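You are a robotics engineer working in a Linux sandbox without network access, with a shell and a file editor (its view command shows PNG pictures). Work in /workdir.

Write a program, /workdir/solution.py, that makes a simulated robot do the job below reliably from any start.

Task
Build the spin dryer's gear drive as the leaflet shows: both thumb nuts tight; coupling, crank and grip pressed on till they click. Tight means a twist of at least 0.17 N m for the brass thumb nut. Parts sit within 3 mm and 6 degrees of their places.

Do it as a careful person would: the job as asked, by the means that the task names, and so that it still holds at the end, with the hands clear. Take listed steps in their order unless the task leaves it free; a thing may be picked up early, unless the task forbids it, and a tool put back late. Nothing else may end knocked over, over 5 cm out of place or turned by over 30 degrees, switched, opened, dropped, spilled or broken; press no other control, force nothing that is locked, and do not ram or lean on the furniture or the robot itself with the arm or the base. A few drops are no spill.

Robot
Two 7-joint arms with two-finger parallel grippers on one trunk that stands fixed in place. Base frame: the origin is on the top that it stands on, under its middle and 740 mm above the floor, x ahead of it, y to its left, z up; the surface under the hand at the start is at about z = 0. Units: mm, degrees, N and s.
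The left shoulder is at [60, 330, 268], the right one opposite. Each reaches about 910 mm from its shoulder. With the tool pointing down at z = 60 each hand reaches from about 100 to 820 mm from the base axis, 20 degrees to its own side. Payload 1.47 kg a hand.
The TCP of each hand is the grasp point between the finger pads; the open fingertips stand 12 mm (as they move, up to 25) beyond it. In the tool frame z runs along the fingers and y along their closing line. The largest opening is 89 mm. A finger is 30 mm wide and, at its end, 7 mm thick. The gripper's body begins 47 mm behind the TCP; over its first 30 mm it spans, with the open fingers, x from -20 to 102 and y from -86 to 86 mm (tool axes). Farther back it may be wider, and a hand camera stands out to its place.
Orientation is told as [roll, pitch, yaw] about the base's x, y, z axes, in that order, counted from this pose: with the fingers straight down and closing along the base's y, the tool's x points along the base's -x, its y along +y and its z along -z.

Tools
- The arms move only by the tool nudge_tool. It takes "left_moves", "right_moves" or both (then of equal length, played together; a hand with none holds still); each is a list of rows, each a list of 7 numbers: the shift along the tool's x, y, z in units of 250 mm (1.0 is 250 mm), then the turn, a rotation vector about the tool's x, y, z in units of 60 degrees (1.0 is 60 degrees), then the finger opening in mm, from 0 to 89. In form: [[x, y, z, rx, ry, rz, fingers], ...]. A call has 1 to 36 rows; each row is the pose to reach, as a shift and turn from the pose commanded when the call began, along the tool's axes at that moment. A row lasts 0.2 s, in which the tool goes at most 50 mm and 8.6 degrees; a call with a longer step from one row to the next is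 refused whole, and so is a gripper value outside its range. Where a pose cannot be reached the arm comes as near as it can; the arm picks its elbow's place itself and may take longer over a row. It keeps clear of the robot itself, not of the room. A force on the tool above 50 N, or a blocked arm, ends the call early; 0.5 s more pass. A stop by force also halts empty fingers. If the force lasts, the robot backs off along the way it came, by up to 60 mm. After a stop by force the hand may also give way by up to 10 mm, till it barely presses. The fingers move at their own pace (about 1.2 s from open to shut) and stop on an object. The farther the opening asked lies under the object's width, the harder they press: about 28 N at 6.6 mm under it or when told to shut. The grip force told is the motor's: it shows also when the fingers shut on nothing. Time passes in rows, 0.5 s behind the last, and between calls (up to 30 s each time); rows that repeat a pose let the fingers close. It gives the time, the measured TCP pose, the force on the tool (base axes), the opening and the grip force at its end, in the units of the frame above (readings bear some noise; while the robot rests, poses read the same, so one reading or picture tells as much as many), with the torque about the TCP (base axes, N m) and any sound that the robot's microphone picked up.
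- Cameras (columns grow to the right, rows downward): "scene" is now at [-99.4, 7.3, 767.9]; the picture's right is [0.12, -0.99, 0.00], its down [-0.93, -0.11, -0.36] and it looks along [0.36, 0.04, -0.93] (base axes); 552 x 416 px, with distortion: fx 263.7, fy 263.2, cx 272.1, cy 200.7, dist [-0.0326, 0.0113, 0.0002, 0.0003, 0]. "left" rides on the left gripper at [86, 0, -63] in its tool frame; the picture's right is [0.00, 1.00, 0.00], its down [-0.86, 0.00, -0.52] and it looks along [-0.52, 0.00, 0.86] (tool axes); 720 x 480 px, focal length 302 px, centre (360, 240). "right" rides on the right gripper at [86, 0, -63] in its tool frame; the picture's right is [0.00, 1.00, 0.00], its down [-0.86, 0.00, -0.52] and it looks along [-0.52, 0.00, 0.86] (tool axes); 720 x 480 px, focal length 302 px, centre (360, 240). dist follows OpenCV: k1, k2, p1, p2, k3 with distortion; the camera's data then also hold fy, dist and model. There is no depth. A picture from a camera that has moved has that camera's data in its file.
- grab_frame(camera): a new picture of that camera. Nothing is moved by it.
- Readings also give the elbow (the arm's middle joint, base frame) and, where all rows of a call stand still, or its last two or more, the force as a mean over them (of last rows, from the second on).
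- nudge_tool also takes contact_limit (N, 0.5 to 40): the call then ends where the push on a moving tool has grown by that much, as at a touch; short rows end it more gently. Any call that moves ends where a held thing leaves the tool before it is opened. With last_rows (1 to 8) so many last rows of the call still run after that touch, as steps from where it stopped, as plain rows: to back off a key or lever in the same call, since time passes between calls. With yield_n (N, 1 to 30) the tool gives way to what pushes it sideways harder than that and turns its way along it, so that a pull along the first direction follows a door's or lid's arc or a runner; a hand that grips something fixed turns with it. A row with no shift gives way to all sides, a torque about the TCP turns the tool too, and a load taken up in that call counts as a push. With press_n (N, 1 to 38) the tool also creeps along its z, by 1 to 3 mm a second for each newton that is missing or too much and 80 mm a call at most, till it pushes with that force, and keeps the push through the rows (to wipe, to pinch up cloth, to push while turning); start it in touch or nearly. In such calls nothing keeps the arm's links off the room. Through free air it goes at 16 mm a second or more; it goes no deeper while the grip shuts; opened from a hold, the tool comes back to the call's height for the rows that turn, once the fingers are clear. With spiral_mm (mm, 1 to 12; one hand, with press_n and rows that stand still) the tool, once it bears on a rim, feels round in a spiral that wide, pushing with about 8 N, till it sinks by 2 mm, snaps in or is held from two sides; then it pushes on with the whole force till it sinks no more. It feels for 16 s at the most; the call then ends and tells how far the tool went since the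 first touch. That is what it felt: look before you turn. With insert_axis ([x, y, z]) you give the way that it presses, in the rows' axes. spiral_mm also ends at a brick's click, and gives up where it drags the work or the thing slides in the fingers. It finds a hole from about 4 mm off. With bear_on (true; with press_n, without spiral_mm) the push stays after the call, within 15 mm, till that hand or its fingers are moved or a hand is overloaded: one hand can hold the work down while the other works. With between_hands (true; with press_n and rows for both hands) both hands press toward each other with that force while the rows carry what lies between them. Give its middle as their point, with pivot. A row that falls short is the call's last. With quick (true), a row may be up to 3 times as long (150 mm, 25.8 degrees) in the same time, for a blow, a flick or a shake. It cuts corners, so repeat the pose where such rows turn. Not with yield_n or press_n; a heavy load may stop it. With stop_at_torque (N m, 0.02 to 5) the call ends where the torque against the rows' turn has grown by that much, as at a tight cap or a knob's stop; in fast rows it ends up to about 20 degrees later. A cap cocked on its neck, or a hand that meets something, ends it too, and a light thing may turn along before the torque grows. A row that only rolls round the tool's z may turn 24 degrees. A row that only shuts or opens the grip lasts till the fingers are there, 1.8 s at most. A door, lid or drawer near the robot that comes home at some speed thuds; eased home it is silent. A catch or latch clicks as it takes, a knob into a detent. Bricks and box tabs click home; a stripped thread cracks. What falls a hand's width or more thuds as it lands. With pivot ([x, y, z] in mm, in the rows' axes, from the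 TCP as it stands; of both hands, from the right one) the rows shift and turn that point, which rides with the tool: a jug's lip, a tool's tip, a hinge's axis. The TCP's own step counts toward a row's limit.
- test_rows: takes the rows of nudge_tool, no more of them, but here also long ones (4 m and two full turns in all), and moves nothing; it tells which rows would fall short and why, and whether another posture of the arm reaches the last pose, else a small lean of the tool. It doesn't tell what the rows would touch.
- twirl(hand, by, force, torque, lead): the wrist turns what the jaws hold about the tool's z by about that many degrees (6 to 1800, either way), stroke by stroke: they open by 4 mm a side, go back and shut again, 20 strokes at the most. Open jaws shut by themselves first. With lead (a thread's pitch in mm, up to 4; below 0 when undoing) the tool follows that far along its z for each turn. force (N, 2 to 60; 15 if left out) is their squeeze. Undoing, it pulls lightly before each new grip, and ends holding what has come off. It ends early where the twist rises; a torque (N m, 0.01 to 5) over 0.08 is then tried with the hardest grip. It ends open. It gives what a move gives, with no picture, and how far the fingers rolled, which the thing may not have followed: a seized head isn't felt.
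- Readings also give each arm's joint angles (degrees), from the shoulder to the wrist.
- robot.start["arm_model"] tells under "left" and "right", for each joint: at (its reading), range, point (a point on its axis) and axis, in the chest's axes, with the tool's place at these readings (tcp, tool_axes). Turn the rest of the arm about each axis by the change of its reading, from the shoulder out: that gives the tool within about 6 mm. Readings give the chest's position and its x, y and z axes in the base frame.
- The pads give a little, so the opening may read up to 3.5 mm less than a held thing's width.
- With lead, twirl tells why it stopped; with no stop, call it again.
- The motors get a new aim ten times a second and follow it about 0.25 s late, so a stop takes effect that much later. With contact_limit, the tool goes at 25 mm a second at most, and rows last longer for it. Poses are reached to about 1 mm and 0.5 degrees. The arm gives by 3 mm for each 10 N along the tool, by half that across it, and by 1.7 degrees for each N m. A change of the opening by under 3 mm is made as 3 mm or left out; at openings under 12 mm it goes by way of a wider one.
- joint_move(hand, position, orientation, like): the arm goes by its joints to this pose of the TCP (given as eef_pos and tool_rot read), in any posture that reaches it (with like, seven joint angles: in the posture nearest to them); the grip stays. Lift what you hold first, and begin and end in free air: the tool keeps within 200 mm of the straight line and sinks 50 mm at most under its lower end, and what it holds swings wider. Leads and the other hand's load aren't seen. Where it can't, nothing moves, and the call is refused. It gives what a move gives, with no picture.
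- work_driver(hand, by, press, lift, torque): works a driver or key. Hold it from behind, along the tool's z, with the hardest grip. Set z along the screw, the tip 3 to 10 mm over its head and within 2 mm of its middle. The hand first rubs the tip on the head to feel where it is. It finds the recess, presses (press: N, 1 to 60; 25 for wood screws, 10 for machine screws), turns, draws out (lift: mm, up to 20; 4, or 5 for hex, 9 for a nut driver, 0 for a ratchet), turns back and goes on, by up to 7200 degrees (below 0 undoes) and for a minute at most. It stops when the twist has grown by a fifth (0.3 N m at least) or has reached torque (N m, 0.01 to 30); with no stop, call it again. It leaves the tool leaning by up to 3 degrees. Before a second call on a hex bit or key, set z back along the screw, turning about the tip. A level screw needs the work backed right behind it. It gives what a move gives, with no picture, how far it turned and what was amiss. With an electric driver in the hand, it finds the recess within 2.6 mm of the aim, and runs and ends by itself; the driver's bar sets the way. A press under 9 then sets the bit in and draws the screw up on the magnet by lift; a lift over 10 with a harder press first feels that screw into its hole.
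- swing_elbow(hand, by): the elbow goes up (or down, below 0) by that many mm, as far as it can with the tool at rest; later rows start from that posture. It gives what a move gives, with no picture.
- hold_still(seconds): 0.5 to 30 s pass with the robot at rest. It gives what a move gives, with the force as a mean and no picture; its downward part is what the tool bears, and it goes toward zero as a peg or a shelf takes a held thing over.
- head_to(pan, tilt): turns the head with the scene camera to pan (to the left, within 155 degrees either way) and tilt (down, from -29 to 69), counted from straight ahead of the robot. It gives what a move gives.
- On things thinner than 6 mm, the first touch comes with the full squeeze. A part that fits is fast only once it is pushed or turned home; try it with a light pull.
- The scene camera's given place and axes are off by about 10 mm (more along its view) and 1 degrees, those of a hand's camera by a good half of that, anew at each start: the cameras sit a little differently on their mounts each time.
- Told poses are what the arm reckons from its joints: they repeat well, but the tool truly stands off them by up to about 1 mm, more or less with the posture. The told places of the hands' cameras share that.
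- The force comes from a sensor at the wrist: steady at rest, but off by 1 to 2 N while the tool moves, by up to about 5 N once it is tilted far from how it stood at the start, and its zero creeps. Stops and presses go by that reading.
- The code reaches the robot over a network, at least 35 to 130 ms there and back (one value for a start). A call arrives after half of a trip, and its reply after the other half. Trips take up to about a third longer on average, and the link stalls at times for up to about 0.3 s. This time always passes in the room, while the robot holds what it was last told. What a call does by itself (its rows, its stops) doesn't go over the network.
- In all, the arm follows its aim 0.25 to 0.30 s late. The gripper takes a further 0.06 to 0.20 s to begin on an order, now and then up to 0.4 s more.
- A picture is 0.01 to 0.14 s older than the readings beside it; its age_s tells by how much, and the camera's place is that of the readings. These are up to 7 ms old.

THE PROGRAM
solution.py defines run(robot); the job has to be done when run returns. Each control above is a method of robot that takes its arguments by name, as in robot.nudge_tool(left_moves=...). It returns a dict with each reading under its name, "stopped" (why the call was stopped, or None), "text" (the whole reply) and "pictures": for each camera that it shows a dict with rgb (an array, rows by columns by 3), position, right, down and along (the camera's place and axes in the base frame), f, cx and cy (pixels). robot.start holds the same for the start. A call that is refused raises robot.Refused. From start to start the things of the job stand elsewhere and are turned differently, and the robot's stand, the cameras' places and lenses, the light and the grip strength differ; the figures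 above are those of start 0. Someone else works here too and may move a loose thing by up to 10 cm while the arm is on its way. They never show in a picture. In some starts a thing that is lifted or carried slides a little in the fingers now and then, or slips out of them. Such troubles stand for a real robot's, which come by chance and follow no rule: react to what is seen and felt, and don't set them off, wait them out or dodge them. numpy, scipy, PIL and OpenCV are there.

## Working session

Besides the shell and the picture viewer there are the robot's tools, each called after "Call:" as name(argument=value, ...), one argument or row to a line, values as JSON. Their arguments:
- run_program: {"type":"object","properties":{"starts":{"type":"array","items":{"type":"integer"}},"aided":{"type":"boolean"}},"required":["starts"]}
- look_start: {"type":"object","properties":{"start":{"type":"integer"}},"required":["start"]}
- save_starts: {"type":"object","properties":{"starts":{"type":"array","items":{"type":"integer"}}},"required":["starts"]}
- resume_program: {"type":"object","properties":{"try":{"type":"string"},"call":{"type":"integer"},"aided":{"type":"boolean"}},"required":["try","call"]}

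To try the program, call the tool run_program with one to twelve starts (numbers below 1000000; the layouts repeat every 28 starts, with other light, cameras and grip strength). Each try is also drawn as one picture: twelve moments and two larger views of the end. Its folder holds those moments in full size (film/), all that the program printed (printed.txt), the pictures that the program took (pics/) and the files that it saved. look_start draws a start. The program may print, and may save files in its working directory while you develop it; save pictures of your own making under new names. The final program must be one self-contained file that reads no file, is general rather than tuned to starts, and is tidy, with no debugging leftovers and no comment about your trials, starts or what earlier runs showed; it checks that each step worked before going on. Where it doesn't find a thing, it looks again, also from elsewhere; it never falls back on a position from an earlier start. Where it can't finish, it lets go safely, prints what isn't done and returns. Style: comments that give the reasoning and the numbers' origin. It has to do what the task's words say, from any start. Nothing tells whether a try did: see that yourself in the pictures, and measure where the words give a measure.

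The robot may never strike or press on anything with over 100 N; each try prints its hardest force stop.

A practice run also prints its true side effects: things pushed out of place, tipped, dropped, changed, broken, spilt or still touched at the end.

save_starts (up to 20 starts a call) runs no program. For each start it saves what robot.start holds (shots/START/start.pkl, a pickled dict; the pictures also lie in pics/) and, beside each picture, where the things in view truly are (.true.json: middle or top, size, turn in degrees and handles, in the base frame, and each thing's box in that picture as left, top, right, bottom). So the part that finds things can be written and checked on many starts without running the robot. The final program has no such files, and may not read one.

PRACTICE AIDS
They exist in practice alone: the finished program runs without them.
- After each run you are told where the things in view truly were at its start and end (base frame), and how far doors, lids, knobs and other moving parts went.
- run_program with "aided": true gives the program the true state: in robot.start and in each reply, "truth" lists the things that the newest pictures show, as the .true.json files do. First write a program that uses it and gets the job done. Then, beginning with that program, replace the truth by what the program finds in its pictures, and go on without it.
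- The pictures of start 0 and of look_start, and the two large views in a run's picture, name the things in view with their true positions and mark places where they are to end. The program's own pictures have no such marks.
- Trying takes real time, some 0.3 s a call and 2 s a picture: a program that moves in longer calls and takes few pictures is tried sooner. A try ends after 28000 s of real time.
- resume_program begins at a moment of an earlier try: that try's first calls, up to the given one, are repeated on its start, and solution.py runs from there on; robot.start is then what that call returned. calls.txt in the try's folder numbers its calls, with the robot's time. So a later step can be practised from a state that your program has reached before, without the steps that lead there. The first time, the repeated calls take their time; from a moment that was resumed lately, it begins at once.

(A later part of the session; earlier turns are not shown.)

```bash
cd /workdir && wc -l src/*.py && cat src/d_room.py
```

```text
   143 src/a_geometry.py
   148 src/b_things.py
   159 src/c_vision.py
   277 src/d_room.py
   226 src/e_arm.py
   281 src/f_bench.py
   246 src/g_search.py
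   362 src/h_handling.py
   441 src/i_fitting.py
    10 src/y_run.py
  2293 total

# ---------------------------------------------------------------------------------------------
# The room: wherever a camera sees the bench's top, its line of sight was free
# ---------------------------------------------------------------------------------------------

class Room:
    CELL = 5.0
    SIZE = np.array([1400, 840])  # of the top, as the scene camera shows it
    LEVELS = (0, 25, 50, 80, 120, 170, 220)
    TALL = 280  # what has not been seen may be as tall as the leaflet, the tallest thing here

    def __init__(self):
        self.cells = np.moveaxis(np.mgrid[-600:1100:self.CELL, -1200:1200:self.CELL, :1][..., 0], 0, -1)
        self.height = np.full(self.cells.shape[:2], self.TALL, np.float32)
        self.votes = np.zeros_like(self.height)  # of the pictures, for and against each cell being top
        self.walls = self.edges = np.zeros((0, 3))  # (nx, ny, d): inside while n . p < d
        self.slabs = []

    def find_top(self, view):
        """Set view.top: smooth stretches, outside the mask view.blind, with the colour of the top.

        The top is bluer than walls, floor and leaflet by 0.25 and more in log colour; coloured
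        light moves its own colour by up to 0.25, but gently.
        """
        L = np.log(cv2.GaussianBlur(view.image, (0, 0), 1.4) + 8)
        slope = np.hypot(*(norm(cv2.Sobel(L, -1, *way), axis=2) for way in ((1, 0), (0, 1)))) / 8
        smooth = (slope < 0.035) & ~view.blind
        known = self.height == 0
        if not known.any():  # the robot stands on the top
            known = norm(self.cells - [150, 0, 0], axis=2) < 250
        pixels = view.project(self.cells[known])
        u, v = pixels[view.shows(pixels)].round().astype(int).T
        view.top = np.zeros_like(smooth)
        if smooth[v, u].sum() < 50:
            return
        L = L - np.median(L[v, u][smooth[v, u]], axis=0)
        blue, green = L @ [-2, 1, 1], L @ [-1, 2, -1]
        _, labels, stats, _ = cv2.connectedComponentsWithStats(np.uint8(smooth & (blue > -0.3)), connectivity=4)
        areas = stats[:, cv2.CC_STAT_AREA] / labels.size
        for k in np.nonzero(areas > 0.004)[0][1:]:
            patch = labels == k
            # The leaflet's drawings have the top's colour too, but lie over no known top.
            if np.median(blue[patch]) > -0.15 and abs(np.median(green[patch])) < 0.12 and (
                    areas[k] > 0.04 or patch[v, u].sum() > 20):
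                view.top |= patch

    def learn(self, view):
        pixels = view.project(self.cells)
        shown = view.shows(pixels)
        u, v = pixels[shown].round().astype(int).T
        self.votes[shown] += np.where(view.top, 1, -0.7 * ~view.blind)[v, u]  # less against: things hide the top
        for z in self.LEVELS:
            i, j = np.nonzero(self.height > z)
            pixels = view.project(self.cells[i, j] + [0, 0, z])
            shown = view.shows(pixels)
            u, v = pixels[shown].round().astype(int).T
            free = view.top[v, u]
            self.height[i[shown][free], j[shown][free]] = z

    def outline(self, robot_balls):
        """Work out the top's four edges, and the walls that may rise at them."""
        seen = self.cells[cv2.morphologyEx(np.uint8(self.votes > 0), cv2.MORPH_OPEN, disc(5)) > 0]

        def most_covered(yaw):
            tiles = (carry(turn(z=yaw), seen)[:, :2] // 20).astype(int) + 90
            counts = np.bincount(tiles @ [180, 1], minlength=180 ** 2).reshape(180, 180)
            middle = divmod(uniform_filter(counts / 1.0, self.SIZE // 20 + 1, mode="constant").argmax(), 180)
            return seen[(abs(tiles - middle) <= self.SIZE // 40).all(1), :2]

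        # In bright light a pale wall can pass for the top, so only as much counts as the top can cover.
        top = max(map(most_covered, range(0, 180, 2)), key=len)
        corners = cv2.boxPoints(cv2.minAreaRect(top.astype(np.float32))).astype(float)
        self.middle = np.r_[corners.mean(0), 0]
        out = (corners + np.roll(corners, 1, 0)) / 2 - self.middle[:2]
        normals = out / norm(out, axis=1, keepdims=True)
        self.edges = np.c_[normals, np.zeros(4)]
        for edge, (x, y) in zip(self.edges, normals):
            # An edge is where a fifth of the top's strips reach: fewer may be a patch of wall taken for top.
            strips = top @ [-y, x] // 25
            edge[2] = np.percentile([(top[strips == k] @ [x, y]).max() for k in np.unique(strips)], 80)
        # The long side at the robot's back is open. At the others a wall may rise, though not
        # through where the arms stood at the start.
        back = np.argmin(normals[:, 0] / norm(out, axis=1))
        self.front_edge, self.walls = self.edges[back], np.delete(self.edges, back, 0)
        middles, radii = robot_balls
        self.walls[:, 2] = np.maximum(self.walls[:, 2], (middles[:, :2] @ self.walls[:, :2].T + radii[:, None]).max(0))

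    def chart(self, things):
        """Work out the distances to all that is not one of the known things."""
        for body, T in things:
            near = norm(self.cells - T[:3, 3] * [1, 1, 0], axis=2) < body.radius + norm(body.middle[:2]) + 20
            gaps = [body.distance(carry(inv(T), self.cells[near] + [0, 0, z])) for z in (5, 18)]
            self.height[near] *= np.min(gaps, axis=0) > 15
        height = self.height * (self.inside(self.front_edge[None], self.cells) > 20)
        height *= cv2.morphologyEx(np.uint8(height > 0), cv2.MORPH_OPEN, disc(13))  # narrower is a part or a shadow
        self.slabs = []
        for below, z in zip(self.LEVELS, self.LEVELS[1:] + (self.TALL,)):
            solid = np.uint8(height > below)
            outside, inside = (cv2.distanceTransform(m, cv2.DIST_L2, cv2.DIST_MASK_PRECISE) for m in (1 - solid, solid))
            self.slabs.append((z, (outside - inside) * self.CELL))

    def index(self, points):
        k = ((points[..., :2] - self.cells[0, 0, :2]) / self.CELL).round().astype(int)
        return tuple(np.moveaxis(np.clip(k, 0, np.array(self.height.shape) - 1), -1, 0))

    def distance(self, points):
        """From each point to the nearest obstacle that stands on the top; below 0 inside."""
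        at, gaps = self.index(points), []
        for z, plan in self.slabs:
            beside, over = plan[at], points[..., 2] - z
            gaps.append(np.where((beside > 0) & (over > 0), np.hypot(beside, over), np.maximum(beside, over)))
        return np.min(gaps, axis=0)

    @staticmethod
    def inside(lines, points):
        return (lines[:, 2] - points[..., :2] @ lines[:, :2].T).min(-1)


# ---------------------------------------------------------------------------------------------
# Finding things by colour, shape and edges
# ---------------------------------------------------------------------------------------------

def tints(view):
    """Each pixel against the top around it, in log colour: brightness, warmth and greenness."""
    L, top = np.log(view.image + 8), view.top.astype(np.float32)
    small = cv2.resize(np.dstack([L * top[..., None], top]), None, fx=0.25, fy=0.25, interpolation=cv2.INTER_AREA)
    spread = sum(weight * cv2.GaussianBlur(small, (0, 0), s) for weight, s in ((1, 2.5), (1e-2, 8), (1e-4, 30)))
    D = L - cv2.resize(spread[..., :3] / (spread[..., 3:] + 1e-20), tuple(view.size))
    D = cv2.GaussianBlur(D, (0, 0), 0.6) @ np.float32([[1 / 3, 1, -0.5], [1 / 3, 0, 1], [1 / 3, -1, -0.5]])
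    glaring = D[..., 0] > 0.3  # glare bleaches the warmth out of pale metal
    D[glaring, 1] = D[glaring, 1].clip(0.2)
    return D


def tinted(view, kind):
    low, high = np.array(KINDS[kind].tint).T
    return ((view.tints > low) & (view.tints < high)).all(2)


def overlay(view, signs, scale, body, T, slide):
    """Slide the body's outline over signs (+1 tinted, -1 not): how well it fills, and the pose then."""
    polygons = [p * scale for p in view.outline(body, T)]
    low, high = np.vstack(polygons).min(0).astype(int) - 5, np.vstack(polygons).max(0).astype(int) + 6
    shape = filled([p - low for p in polygons], high - low)
    inner, around = cv2.erode(shape, disc(3)), cv2.dilate(shape, disc(7)) - shape
    stamp = np.float32(inner / max(inner.sum(), 1) - around / max(around.sum(), 1)) / 2
    rows, columns = (np.arange(low[k] - slide, high[k] + slide) for k in (1, 0))
    fits = cv2.matchTemplate(signs.take(rows, 0, mode="clip").take(columns, 1, mode="clip"), stamp, cv2.TM_CCORR)
    _, best, _, where = cv2.minMaxLoc(fits)
    middle = carry(T, body.middle)
    moved = view.at_height(view.project(middle) + (np.array(where) - slide) / scale, middle[2])
    return best, shift(*(moved - middle)) @ T


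def in_sight(view, body, T, blind):
    shape = cv2.dilate(filled([p + 200 for p in view.outline(body, T)], view.size + 400), disc(7)) > 0
    return np.pad(blind, 200, constant_values=True)[shape].sum() < 0.07 * shape.sum()


def shadowy(view, body, T, score):
    """A shadow can pass for a black part, but it fits less well, or is nowhere under half as bright as the top."""
    return score < 0.36 or np.percentile(view.tints[view.cover([(body, T)]), 0], 15) > -0.8


def sightings(view, kind, blind, where, odds=0.75):
    """(score, pose) of whatever looks like that kind, outside the mask blind, at places where(point)."""
    body, rests = KINDS[kind].body, KINDS[kind].rests
    mask = tinted(view, kind) & ~blind
    signs = np.float32(2 * mask - 1) * ~blind
    signs[[0, -1]] = signs[:, [0, -1]] = 0
    blobs = cv2.morphologyEx(np.uint8(mask), cv2.MORPH_OPEN, disc(3))
    count, labels, stats, middles = cv2.connectedComponentsWithStats(cv2.dilate(blobs, disc(3)))
    found = []
    for k in range(1, count):
        middle = view.at_height(middles[k], 15)
        pixel = np.dot(middle - view.eye, view.pose[:3, 2]) / view.f[0]  # its size there, in mm
        if not (0.4 < max(stats[k, 2:4]) * pixel / body.radius < 5 and where(middle)):
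            continue
        rim = cv2.dilate(np.uint8(labels == k), disc(25)) > cv2.dilate(np.uint8(labels == k), disc(15))
        if view.top[rim].mean() < 0.25:  # a part has the top around it
            continue
        scale = min(1, max(pixel / 1.5, 14 * pixel / body.radius))
        scaled = cv2.resize(signs, None, fx=scale, fy=scale, interpolation=cv2.INTER_AREA)
        step = int(np.clip(600 / body.radius, 6, 20))
        guesses = []
        for rest in rests:
            for spin in range(0, 360, 360 if KINDS[kind].round and abs(rest[2, 2]) > 0.99 else step):
                T = turn(z=spin) @ rest
                own = carry(T, body.middle)
                T = shift(*(view.at_height(middles[k], own[2]) - own)) @ T
                fill, T = overlay(view, scaled, scale, body, T, int(0.7 * body.radius / pixel * scale) + 2)
                guesses.append((fill * (1 if np.allclose(rest[2, 2:], rests[0][2, 2:], atol=0.1) else odds), T))
        guesses.sort(key=lambda guess: -guess[0])
        tried = [(fill, view.fit(body, T, [4, 4, 0, 0, 0, 6], shift(*carry(T, body.middle))))
                 for fill, T in guesses[:6] if fill > max(0.4, guesses[0][0] - 0.15)]
        if tried:
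            score, T = max(((fill * view.match(body, T), T) for fill, T in tried), key=lambda one: one[0])
            # What is partly hidden may be a piece of something else.
            if in_sight(view, body, T, blind) and not (KINDS[kind].tint is BLACK and shadowy(view, body, T, score)):
                found.append((score, T))
    return found


def tint_signs(view, kind, others):
    """For each pixel 1 if it may show that kind, -1 if it doesn't, and 0 if there is no telling."""
    tint = tinted(view, kind)
    signs = np.float32(2 * tint - 1) * ~view.blind
    if kind == "bridge":  # stood on its edge, it mirrors the top in its faces
        signs[~tint & ~view.top & (abs(view.tints[..., 1:]) < 0.15).all(2)] *= 0.1
    for cover in (view.cover([thing]) for thing in others):  # it may be behind them, or look like them
        signs[cover & (~tint | (tint[cover].sum() > 0.4 * cover.sum()))] = 0
    return signs


def free_sightings(views, kind, near, others, likely):
    """(score, pose) for a part that may lie anyhow on or against the others, from pictures all round near.

    The poses likely are tried in any case.
    """
    body, corner, cell = KINDS[kind].body, np.r_[near[:2] - 200, -4], 4
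    signs, inside, found = [tint_signs(view, kind, others) for view in views], body.filling(80) - body.middle, []

    def votes_at(points):
        return np.mean([map_coordinates(sign, np.moveaxis(view.project(points)[..., ::-1], -1, 0), order=1)
                        for view, sign in zip(views, signs)], axis=0)

    cells = corner + cell * np.moveaxis(np.mgrid[:100, :100, :34], 0, -1)
    votes = votes_at(cells)
    mass = uniform_filter(np.clip(votes - 0.25, 0, 1), int(min(body.radius, 60) / cell) * 2 + 1)

    def fill(turns, places):
        at = (inside @ turns.swapaxes(-1, -2) + places[..., None, :] - corner) / cell
        return map_coordinates(votes, np.moveaxis(at, -1, 0), order=1, cval=-1).mean(-1)

    def refined(T, reach, sigma=(4, 4, 4, 20, 20, 20), odds=1.0):
        T = views[0].fit(body, T, sigma, shift(*carry(T, body.middle)), others, reach=reach, also=views[1:])
        edges = np.mean([view.match(body, T, others) for view in views])
        score = odds * edges * np.clip(votes_at(carry(T, inside + body.middle)).mean() + 0.3, 0, 1)
        floor = carry(T, body.points)[:, 2].min()
        if abs(floor) < 5:
            return score * min(1, 1.15 - abs(floor) / 10), shift(z=-floor) @ T
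        return score * (1 if floor > 0 and gap(body, T, others) < 5 else 0.4), T  # nothing floats

    for _ in range(3):
        peak = cells[np.unravel_index(mass.argmax(), mass.shape)]
        mass[norm(cells - peak, axis=-1) < 1.5 * body.radius] = -1
        # Random poses each climb to where the body is best filled with its tint; then the edges decide.
        turns = Rotation.random(300, RANDOM).as_matrix()
        places = peak + RANDOM.normal(0, body.radius / 6, (300, 3))
        fills = fill(turns, places)
        for stride in np.geomspace(body.radius / 4, 0.7, 80):
            new_turns = Rotation.from_rotvec(RANDOM.normal(0, stride / body.radius, (300, 3))).as_matrix() @ turns
            new_places = places + RANDOM.normal(0, stride / 2, (300, 3))
            new_fills = fill(new_turns, new_places)
            k = new_fills > fills
            turns[k], places[k], fills[k] = new_turns[k], new_places[k], new_fills[k]
        for k in [k for k in np.argsort(-fills)[:16] if fills[k] > 0.2]:
            T = shift(*places[k])
            T[:3, :3] = turns[k]
            found.append(refined(T @ shift(*-body.middle), 6))
    found.sort(key=lambda one: -one[0])
    for _, T in found[:3]:
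        level = framed(turn(z=heading(T[:, 0])), T @ shift(*body.middle)) @ shift(*-body.middle)
        found += [refined(U, 6) for U in (level, body.flipped(level, 0))]
        found += [refined(U, 4) for U in [T] + [body.flipped(T, axis) for axis in range(3)]]
    found += [refined(T, 6, *how) for T in likely for how in ((), ((4, 4, 2, 0, 0, 10), 1.1))]
    levers = np.sqrt(body.radius ** 2 - (np.ptp(body.points, axis=0) / 2) ** 2).clip(12)
    for _ in range(16):  # shaking it by about 4 mm frees the best one from neighbouring edges
        shake = shift(*body.middle + RANDOM.normal(0, 2, 3)) @ turn(*RANDOM.normal(0, 230 / levers)) @ shift(*-body.middle)
        found.append(refined(max(found, key=lambda one: one[0])[1] @ shake, 6))
    if KINDS[kind].two_ended:  # its drum fits either way up; the right way explains more edges
        score, T = max(found, key=lambda one: one[0])
        drum_middle = shift(*body.lumps[0].mean(0))
        rivals = [refined(T @ drum_middle @ turn(x=180) @ turn(z=a) @ inv(drum_middle), 4) for a in (0, 40, 80)]
        found.append((score + 0.01, max([T] + [U for other, U in rivals if other > 0.7 * score],
                                        key=lambda U: sum(view.support(body, U, others) for view in views))))
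    return found
```

```bash
cd /workdir && cat src/h_handling.py
```

```text
# ---------------------------------------------------------------------------------------------
# Taking parts up and setting them down
# ---------------------------------------------------------------------------------------------

def rest_for(kind, G):
    """How a part held at G is let go: upright, or so that it tips upright, or else on its side with the hand on top."""
    back, lean = -G[:3, 2], 180 - tilt(G)
    if lean < 72:  # beyond that the wrist would meet the top
        return np.eye(4)
    sides = [T for T in kind.rests if 10 < tilt(T) < 170]
    if lean < 72 + kind.rights or not sides:
        T = turn(z=heading(back)) @ turn(y=-min(lean - 55, kind.rights)) @ turn(z=-heading(back))
        return shift(z=-carry(T, kind.body.points)[:, 2].min()) @ T
    if kind.round:
        return sides[0] @ turn(z=90 - heading(back))
    return max(sides, key=lambda T: T[2, :3] @ back)


def finger_corners(width):
    """The middles of the fingers' corners, which are rounded by 4 mm."""
    return box((-12, 12), (-width / 2 - 7, width / 2 + 7), fingertip(width) - np.array([4, 50]))


def hovering(rest, G, width):
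    """That pose, raised as far as the fingers at G need to stay off the top."""
    return shift(z=max(0, 5.5 - carry(rest @ G, finger_corners(width))[:, 2].min())) @ rest


def grasps(part, lay, width, low, top, at=0.0, leans=(0, -25, 25, -45, 45), asides=(0,)):
    """For a hold on a part that lies so: its width, the tool poses in the part's frame, and their drawbacks."""
    round, holds, drawbacks = part.kind.round or at == CRANK_ARM, [], []
    if tilt(lay) < 10:
        ways = itertools.product(range(0, 360, 15 if round else 180), leans)
    else:  # the fingers are to close about level
        sides = (0, 180) if abs(lay[2, 1]) < 0.75 else ()
        if round:
            sides = range(0, 360, 15) if tilt(lay) > 170 else heading(lay[2]) + np.array([0, 180])
        ways = [(side, heading((lay @ turn(z=side))[2, [2, 0]]) + lean)
                for side in sides for lean in range(-70, 71, 7)]
    tip, bulk = fingertip(width), hand_balls(width + 16)
    bulk = bulk[bulk[:, 3] > 15]
    slides = box(np.arange(-20, 21), [0], np.arange(-10, 30, 0.5) - tip)
    corners = slides[:, None] + finger_corners(width)
    axis = np.linspace([at, 0, low], [at, 0, top], 40)
    axis = axis[part.body.distance(axis + [0, width / 2 - 1.5, 0]) < 0]  # not the nut's neck
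    # A part much shorter than a finger is wide can only be turned over if it is let go a little above the top.
    stubby = part.kind.round and top < 15 and tilt(lay) > 10
    for side, lean in ways:
        F = shift(at, 0, (low + top) / 2) @ turn(z=side) @ turn(y=lean) @ TOOL_DOWN
        rest = rest_for(part.kind, F)
        # Slide the fingers in their plane till the pads cover the most of the hold's length.
        own, lying, resting = (carry(T @ F, corners)[..., 2].min(1) for T in (np.eye(4), lay, rest))
        drop = np.maximum(5.5 - resting, 0)
        free = (lying >= 5.5) & (drop <= 7 * stubby)
        if not stubby and (tilt(rest) < 10 or part.kind.pitch or at):  # keep off the gear or the crank's arm
            free &= own > low + 3.99
        x, _, z = np.moveaxis(carry(inv(F), axis) - slides[:, None], -1, 0)
        cover = ((abs(x) < 12) & (z < tip - 2) & (z > tip - 45)).mean(1) * free
        merit = cover - 0.005 * abs(slides[:, 0]) - 0.03 * drop
        # Beside the white gear, the spacer has to be held by the pads' edge.
        for aside in (*asides, -7, 7) if part.key == "spacer" and lean == 0 else asides:
            k = np.argmax(merit - 9 * abs(slides[:, 0] - slides[merit.argmax(), 0] - aside))
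            G = F @ shift(*slides[k])
            if cover[k] > 0.2 and all((carry(T @ G, bulk[:, :3])[:, 2] > bulk[:, 3] + 3).all()
                                      for T in (lay, shift(z=drop[k]) @ rest)):
                holds.append(G)
                still_tilted = min(tilt(rest) / 5, 16) * (tilt(lay) < 170)
                drawbacks.append(6 * (1 - cover[k]) + min(abs(wrap(lean)), 60) / 30 + still_tilted + drop[k] / 3 + abs(aside) / 2)
    return width, np.reshape(holds, (-1, 4, 4)), np.array(drawbacks)


def endwise_grasps(part, lay, asides):
    """The same with the fingers closing along a lying part's axis; they serve to lay it down elsewhere."""
    x, low, top = CRANK_WEB if part.key == "crank" else (0, 0, part.body.points[:, 2].max())
    width, holds, drawbacks = top - low, [], []
    for side, lean, aside in itertools.product((-90, 90), (0, -20, 20, -40, 40), asides):
        G = shift(x, 0, (low + top) / 2) @ turn(z=heading(lay[2]) + lean) @ turn(y=-90) @ turn(z=side) @ shift(aside)
        to_top = (carry(lay @ G, finger_corners(width))[:, 2].min() - 5.5) / -(lay @ G)[2, 2]
        holds.append(G @ shift(z=min(to_top, 10 - fingertip(width))))
        drawbacks.append(18 + abs(lean) / 10 + abs(aside) / 2)
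    return width, np.array(holds), np.array(drawbacks)


def all_grasps(part, cramped):
    """Every family of grasps for a part as it lies; where it is cramped, also with the pads' edges."""
    kind, families, asides = part.kind, [], (0, -6, 6, -11, 11) if cramped else (0,)
    spare = kind.spare_holds if cramped or part.fallen or part.key == "crank" else ()
    floor = carry(part.pose, part.body.points)[:, 2].min()  # a fallen part may lie on something flat
    for lay in [part.pose] + [shift(z=-floor) @ part.pose] * bool(part.fallen and floor > 3):
        families += [grasps(part, lay, *hold, asides=asides) for hold in (kind.hold, *spare)]
        if cramped and tilt(lay) < 10:
            families.append(grasps(part, lay, *kind.hold, leans=(-12, 12, -35, 35, -55, 55), asides=asides))
        if abs(tilt(lay) - 90) < (15 if kind.mark else 45):
            families.append(endwise_grasps(part, lay, asides))
    return [family for family in families if len(family[1])]


def touch_points(part, way):
    """Points on top of a part, from just short of its middle to 10 mm along that way, where it is as high."""
    middles = np.array([(lump.min(0) + lump.max(0)) / 2 for lump in part.body.lumps])
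    middle = carry(part.pose, middles[norm(middles - part.body.middle, axis=1).argmin()])
    plumbs = [middle + ahead * way / norm(way) + box([0], [0], np.arange(60)) for ahead in (-3, 0, 10)]
    tops = [top for plumb in plumbs for top in plumb[part.body.distance(carry(inv(part.pose), plumb)) < 0][-1:]]
    return [top for top in tops if top[2] >= tops[0][2] - 1]


def touches(point):
    """Tool poses in which the shut fingertips touch a point from above; a leaning hand does so with its lower edge."""
    poses, tips = [], box((-12, 12), (-3.5, 3.5), [fingertip(0) - 4])
    for a, lean, roll in itertools.product(range(0, 360, 20), (0, 20, 35, 50), (0, 90, 180, 270)):
        T = turn(z=a) @ turn(y=lean) @ turn(z=roll) @ TOOL_DOWN
        corners = carry(T, tips)
        poses.append(shift(*point + [0, 0, 4] - corners[corners[:, 2] < corners[:, 2].min() + 1].mean(0)) @ T)
    return poses


def mouth_agrees(view, T):
    """1 if the grip's end that faces the camera bears its pose out, -1 if not: only its foot has a dark hole."""
    eye, length = carry(inv(T), view.eye), KINDS["grip"].body.points[:, 2].max()
    end = np.clip(eye[2], 0, length)
    hole, face = (view.colours(view.project(carry(T, [ring(r, end + z) for z in range(-3, 4)]))).mean(2) for r in (2, 6.5))
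    # The hole is under a quarter as bright as the face round it, but from a glancing angle its lit wall shows.
    dark = (np.median(hole, 1) < np.percentile(face, 25, axis=1) / 2).any()
    if abs(eye[2] - end) < (0.2 if dark else 0.4) * norm(eye):
        return 0
    return 1 if dark == (end == 0) else -1


def true_place(view, part, T, others):
    """Teeth and double rims can hold a fit a few millimetres off, so try it from all round and in every spin."""
    pitch = part.kind.pitch
    spins = np.arange(0, pitch - 1, min(pitch / 3, 15)) if pitch else [0]
    fits = [view.fit(part.telling, shift(*offset) @ T @ turn(z=a), [2, 2, 0, 0, 0, 4], others=others, reach=3)
            for a in spins for offset in [(0, 0, 0), *ring(2, 0, n=6), *ring(4, 0, n=10)]]
    return max(fits, key=lambda U: view.support(part.telling, U, others))


def true_holes(view, T, others):
    """Shift the bridge till its holes fit the picture: along its length, either way round, and onto or off its rest."""
    body, fits = KINDS["bridge"].body, []
    heights = {round(T[2, 3], 1), *(rest[2, 3] for rest in KINDS["bridge"].rests if tilt(T) < 1)}
    for z, aside in itertools.product(heights, (0, -12, 12)):
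        side = view.fit(body, shift(z=z - T[2, 3]) @ T @ shift(y=aside), [3, 3, 0, 0, 0, 4], others=others, reach=10)
        U = max((side @ shift(x) @ turn(z=a) for x in range(-100, 101) for a in (0, 180)),
                key=lambda U: view.support(HOLES, U, others))
        fits.append(view.fit(body, U, [2, 1, 0, 0, 0, 1], others=others, reach=4))
    return max(fits, key=lambda U: view.support(HOLES, U, others))


class Handler(Lookout):
    def come_over(self, arm, goal):
        self.travel(arm, goal, self.RISE)
        arm.clear_z = arm.pose[2, 3]

    def leave(self, arm):
        """Rise from the work; an empty hand lets go of whatever it is shut on."""
        if arm.clear_z is not None:
            if not arm.load and arm.asked == 0:
                arm.set_fingers(arm.opening + 8)
            arm.line(above(arm.pose, max(arm.clear_z - arm.pose[2, 3], 0)), mm=15)
            arm.clear_z = None
        self.feel_load(arm)

    def feel_load(self, arm):
        if arm.load and arm.opening < 3:
            part, arm.load = arm.load[0], None
            part.lose(arm.pose[:3, 3], fallen=True)
            raise Trouble(f"the {part.kind.name} slipped out of the fingers")

    def doubt(self, part):
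        """Have a part looked for anew; after several false sightings the search goes on instead of starting over."""
        circled = part.circled if len(part.trail) > 2 else []
        self.mirages.append((part.key, part.pose[:3, 3]))
        part.lose(part.pose[:3, 3])
        part.circled = circled

    def find_again(self, view, part, first):
        """Measure a part anew, at first from above and then from between the fingers; if it isn't there, it is lost."""
        others, middle = self.things([part]), shift(*carry(part.pose, part.body.middle))
        offsets = [(0, 0, 0), *ring(9, 0, n=8 * first)]  # a sighting from afar can be off by a centimetre

        def merit(T):
            return view.support(part.body, T, others) * (1 + 0.6 * mouth_agrees(view, T) if part.key == "grip" else 1)

        def fitted(guess):
            T = max((view.fit(part.body, shift(*offset) @ guess, [3, 3, 0, 0, 0, 4], middle, others, reach=10 if first else 6)
                     for offset in offsets), key=merit)
            return true_place(view, part, T, others)

        T = fitted(part.pose)
        if first and part.kind.two_ended and (part.fallen or part.key == "grip"):
            # From some sides its ends look alike, so all close looks vote on them.
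            U = fitted(part.body.flipped(part.pose, 1))
            part.axis_votes += merit(T) * T[:3, 2] + 0.96 * merit(U) * U[:3, 2]
            T = max(T, U, key=lambda one: one[:3, 2] @ part.axis_votes)
        if part.telling is HOLES and first:
            T = true_holes(view, T, others)
        # Between the fingers it lies in their shadow; where that is too dark for edges, the fingers have to tell.
        if view.match(part.telling, T, others) > self.THERE * (1 if first else 0.8):
            self.settle(part, T)
        elif first or view.colours(view.project(carry(part.pose, [part.body.filling(80)]))).mean() > 18:
            self.doubt(part)
            raise Trouble(f"the {part.kind.name} is not where it was")

    def reach_for(self, arm, part, goal, opening, looks=2):
        """Bring the hand to goal by a part, corrected by a look from above and one from there."""
        arm.set_fingers(opening)
        self.come_over(arm, goal)
        for k in range(looks):
            before = part.pose
            self.find_again(arm.look(), part, first=k == 0)
            idle_spin = heading((inv(part.pose) @ before)[:, 0]) if part.kind.round else 0
            change = part.pose @ turn(z=idle_spin) @ inv(before)
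            if norm(turn_of(change)) > 12 or norm((change @ goal - goal)[:2, 3]) > 15:
                raise Trouble(f"the {part.kind.name} lies otherwise than it seemed")
            goal = change @ goal
            arm.go(goal, mm=5, contact_limit=8)
        return goal

    def take(self, arm, part, G, width, opening):
        goal = self.reach_for(arm, part, part.pose @ G, opening)
        arm.set_fingers(0)
        if not -3.5 < arm.opening - width < 2.7:  # the pads give; beside the crank's web they may meet its boss
            part.lose(part.pose[:3, 3], fallen=True)
            raise Blocked(f"the fingers missed the {part.kind.name}")
        # Shutting has pushed the part to the middle between the pads.
        T = arm.pose @ shift(y=-(inv(arm.pose) @ goal)[1, 3]) @ inv(arm.pose) @ part.pose
        view = arm.look()
        T = view.fit(part.body, T, [1, 1, 0, 0, 0, 2], shift(*arm.pose[:3, 3]), self.things([part]), reach=4)
        arm.load, part.lay, part.attempts, part.trail = (part, inv(view.tool) @ T), T, 0, []
        part.lose(T[:3, 3])
        arm.line(above(arm.pose, 12), mm=3, contact_limit=15)  # ten times the heaviest part's weight
        self.feel_load(arm)
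        if arm.stopped:
            arm.load, part.fallen = None, True
            raise Blocked(f"the {part.kind.name} is caught")
        self.leave(arm)

    def regard_load(self, arm, view):
        """Measure how the part sits in the fingers, for it may have slid or swung between the pads.

        One picture can't tell a shift along the line of sight, so only a shift by its weight is allowed.
        """
        part, held = arm.load
        pads = framed(turn(z=heading(view.tool[:, 1]) - 90), view.tool @ shift(z=15))

        def fitted(down, swing):
            guess = pads @ shift(z=-down) @ turn(y=swing) @ inv(pads) @ view.tool @ held
            T = view.fit(part.body, guess, [0, 0.2, 2, 0, 5 * bool(swing), 0], pads, reach=4)
            return view.match(part.body, T) - 0.08 * bool(down) - 0.08 * bool(swing), T

        plumb = part.kind.round and tilt(view.tool @ held) < 10  # then its weight doesn't swing it
        swings = [0] if plumb else (0, -14, -7, -2, 2, 7, 14)
        T = max((fitted(down, swing) for down in (0, -6, -3, 3, 6, 9, 12) for swing in swings), key=lambda one: one[0])[1]
        arm.load = part, inv(view.tool) @ T
        return T

    def spots(self, part, sides):
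        """Poses on the top, free all round and in easy reach of these arms."""
        cells = self.room.cells[::6, ::6].reshape(-1, 3) + [0, 0, 8]
        low = np.min([body.distance(carry(inv(T), cells)) for body, T in self.things([part])], axis=0)
        tall = np.min([self.room.distance(cells), 2 * self.room.inside(self.room.edges, cells)]
                      + [body.distance(cells) for body, _ in STAND], axis=0)
        here = part.last_place if part.pose is None else part.pose[:3, 3]
        way = sum(norm((cells - end)[:, :2], axis=1) for end in (here, self.base.pose[:3, 3]))
        worth = np.minimum(low - min(part.body.radius, 40), 50) + np.minimum(tall, 140) / 2 - way / 25
        for at in part.stations[1:]:  # if it has been moved in vain, other places get their turn
            worth -= 25 * (norm(cells - at, axis=1) < 70)
        for side in sides:
            worth -= np.maximum(abs(norm((cells - SHOULDER[side])[:, :2], axis=1) - 470) - 150, 0)
            worth -= 100 * self.cut_off(side, swing_to(side, cells))
        poses = []
        for _ in range(4):
            best = cells[np.argmax(worth)]
            worth[norm(cells - best, axis=1) < 90] = -np.inf
            poses += [shift(*best[:2]) @ turn(z=a) @ shift(*-part.body.middle[:2]) for a in range(0, 360, 36)]
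        bulk = part.body.filling(200)
        return np.array([T for T in poses if self.room.distance(carry(T, bulk)).min() > 25
                         and gap(part.body, T, self.things([part]) + STAND) > 10] or poses)

    def next_holds(self, part, rest, side):
        """A width and a few tool poses by which a part that rests so would best be taken next."""
        if tilt(rest) < 10:
            width, holds, _ = grasps(part, rest, *part.kind.hold, leans=[0])
        else:
            families = [grasps(part, rest, *hold) for hold in (part.kind.hold, *part.kind.spare_holds)]
            width, holds, drawbacks = min(families, key=lambda family: family[2].min(initial=99))
            holds = holds[drawbacks < drawbacks.min() + 5]
        return width, holds[::max(1, len(holds) // 5)]

    def set_down(self, arm, fit_side):
        """Set the load down where the arm of fit_side can take it better."""
        part, held = arm.load
        rest, spots = rest_for(part.kind, inv(held)), self.spots(part, {arm.side, fit_side})
        places, lay = spots @ rest, rest if tilt(rest) > 60 else np.eye(4)
        width, holds = self.next_holds(part, lay, fit_side)
        onward = self.rate(fit_side, [T @ lay @ G for T in spots for G in holds], width + 16).reshape(len(spots), -1).max(1)
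        worth = self.rate(arm.side, [hovering(T, inv(held), arm.opening) @ inv(held) for T in places], arm.opening + 16)
        if worth.max() <= 0:
            raise Trouble(f"there is no place for the {part.kind.name}")
        merit = np.minimum(worth, onward.clip(0, 16)) + worth / 10 - norm((places - self.base.pose)[:, :2, 3], axis=1) / 150
        self.put(arm, places[np.argmax(np.where(worth > 0, merit, -np.inf))])

    def put(self, arm, place):
        """Lower the load till it touches. If it then tips, or sat otherwise than thought, it has to be looked for."""
        part = arm.load[0]

        def goal(up=0):
            return shift(z=up) @ hovering(place, inv(arm.load[1]), arm.opening) @ inv(arm.load[1])

        self.come_over(arm, goal())
        for up, speed, force in (20, 5, 6), (6, 4, 6), (-8, 1.5, 3):
            arm.line(goal(up), mm=speed, degrees=4, contact_limit=force)
            self.feel_load(arm)
            if arm.stopped:
                break
            if up == 20:
                self.regard_load(arm, arm.look())
        part.pose, part.trail, part.stations = place, [], part.stations + [place[:3, 3]]
        if abs((arm.pose - goal())[2, 3]) > 4 or 5 < tilt(place) < 60:
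            part.lose(place[:3, 3], fallen=True)
        arm.load = None
        arm.set_fingers(arm.opening + 16)
        self.leave(arm)

    def ways_out(self, part):
        """The three least crowded ways for a part to slide, each with its crowding."""
        bulk, things = carry(part.pose, part.body.filling(150)), self.things([part]) + STAND

        def crowding(way):
            gaps = np.min([body.distance(carry(inv(T), bulk + way)) for body, T in things], axis=0)
            return np.exp(-np.minimum(gaps, self.room.distance(bulk + way) - 20).clip(-10) / np.array([[3], [15]])).mean(1)

        ways = ring(35, 0, n=24)
        costs = [crowding(way)[1] + sum(crowding(way * share)[0] for share in (0.25, 0.5, 0.75, 1)) for way in ways]
        if part.kind.round and abs(tilt(part.pose) - 90) < 15:  # it rolls, and the fingertips soon run off it
            ways *= 0.4
        return [(ways[k], costs[k]) for k in np.argsort(costs)[:3]]

    def drag(self, part):
        """Slide a part that no hand can get round out into the open, under the shut fingertips."""
        ways = self.ways_out(part)
        for top in touch_points(part, ways[0][0]):
            goals = touches(top)
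            choices = [(min(worth, 10) / cost * -T[2, 2], side, T, way) for way, cost in ways for side in self.arms
                       for T, worth in zip(goals, np.minimum(*(self.rate(side, shift(*end) @ goals, 0, [part])
                                                               for end in (0 * way, way))))]
            merit, side, goal, way = max(choices, key=lambda choice: choice[0])
            if merit > 0:
                break
        else:
            self.shunned.clear()
            self.doubt(part)
            raise Trouble(f"no hand can get at the {part.kind.name}")
        arm = self.arms[side]
        self.reach_for(arm, part, above(goal, 14), 0, looks=1)
        arm.line(above(arm.pose, -20), mm=1.5, contact_limit=2)
        # The fingertips hold better on a part than the part does on the top, where it slides at a third of the push.
        arm.play([shift(*way * share) @ arm.pose for share in np.linspace(0, 1, 12)], press_n=3)
        part.lose(top + way, fallen=True)
        self.leave(arm)
```

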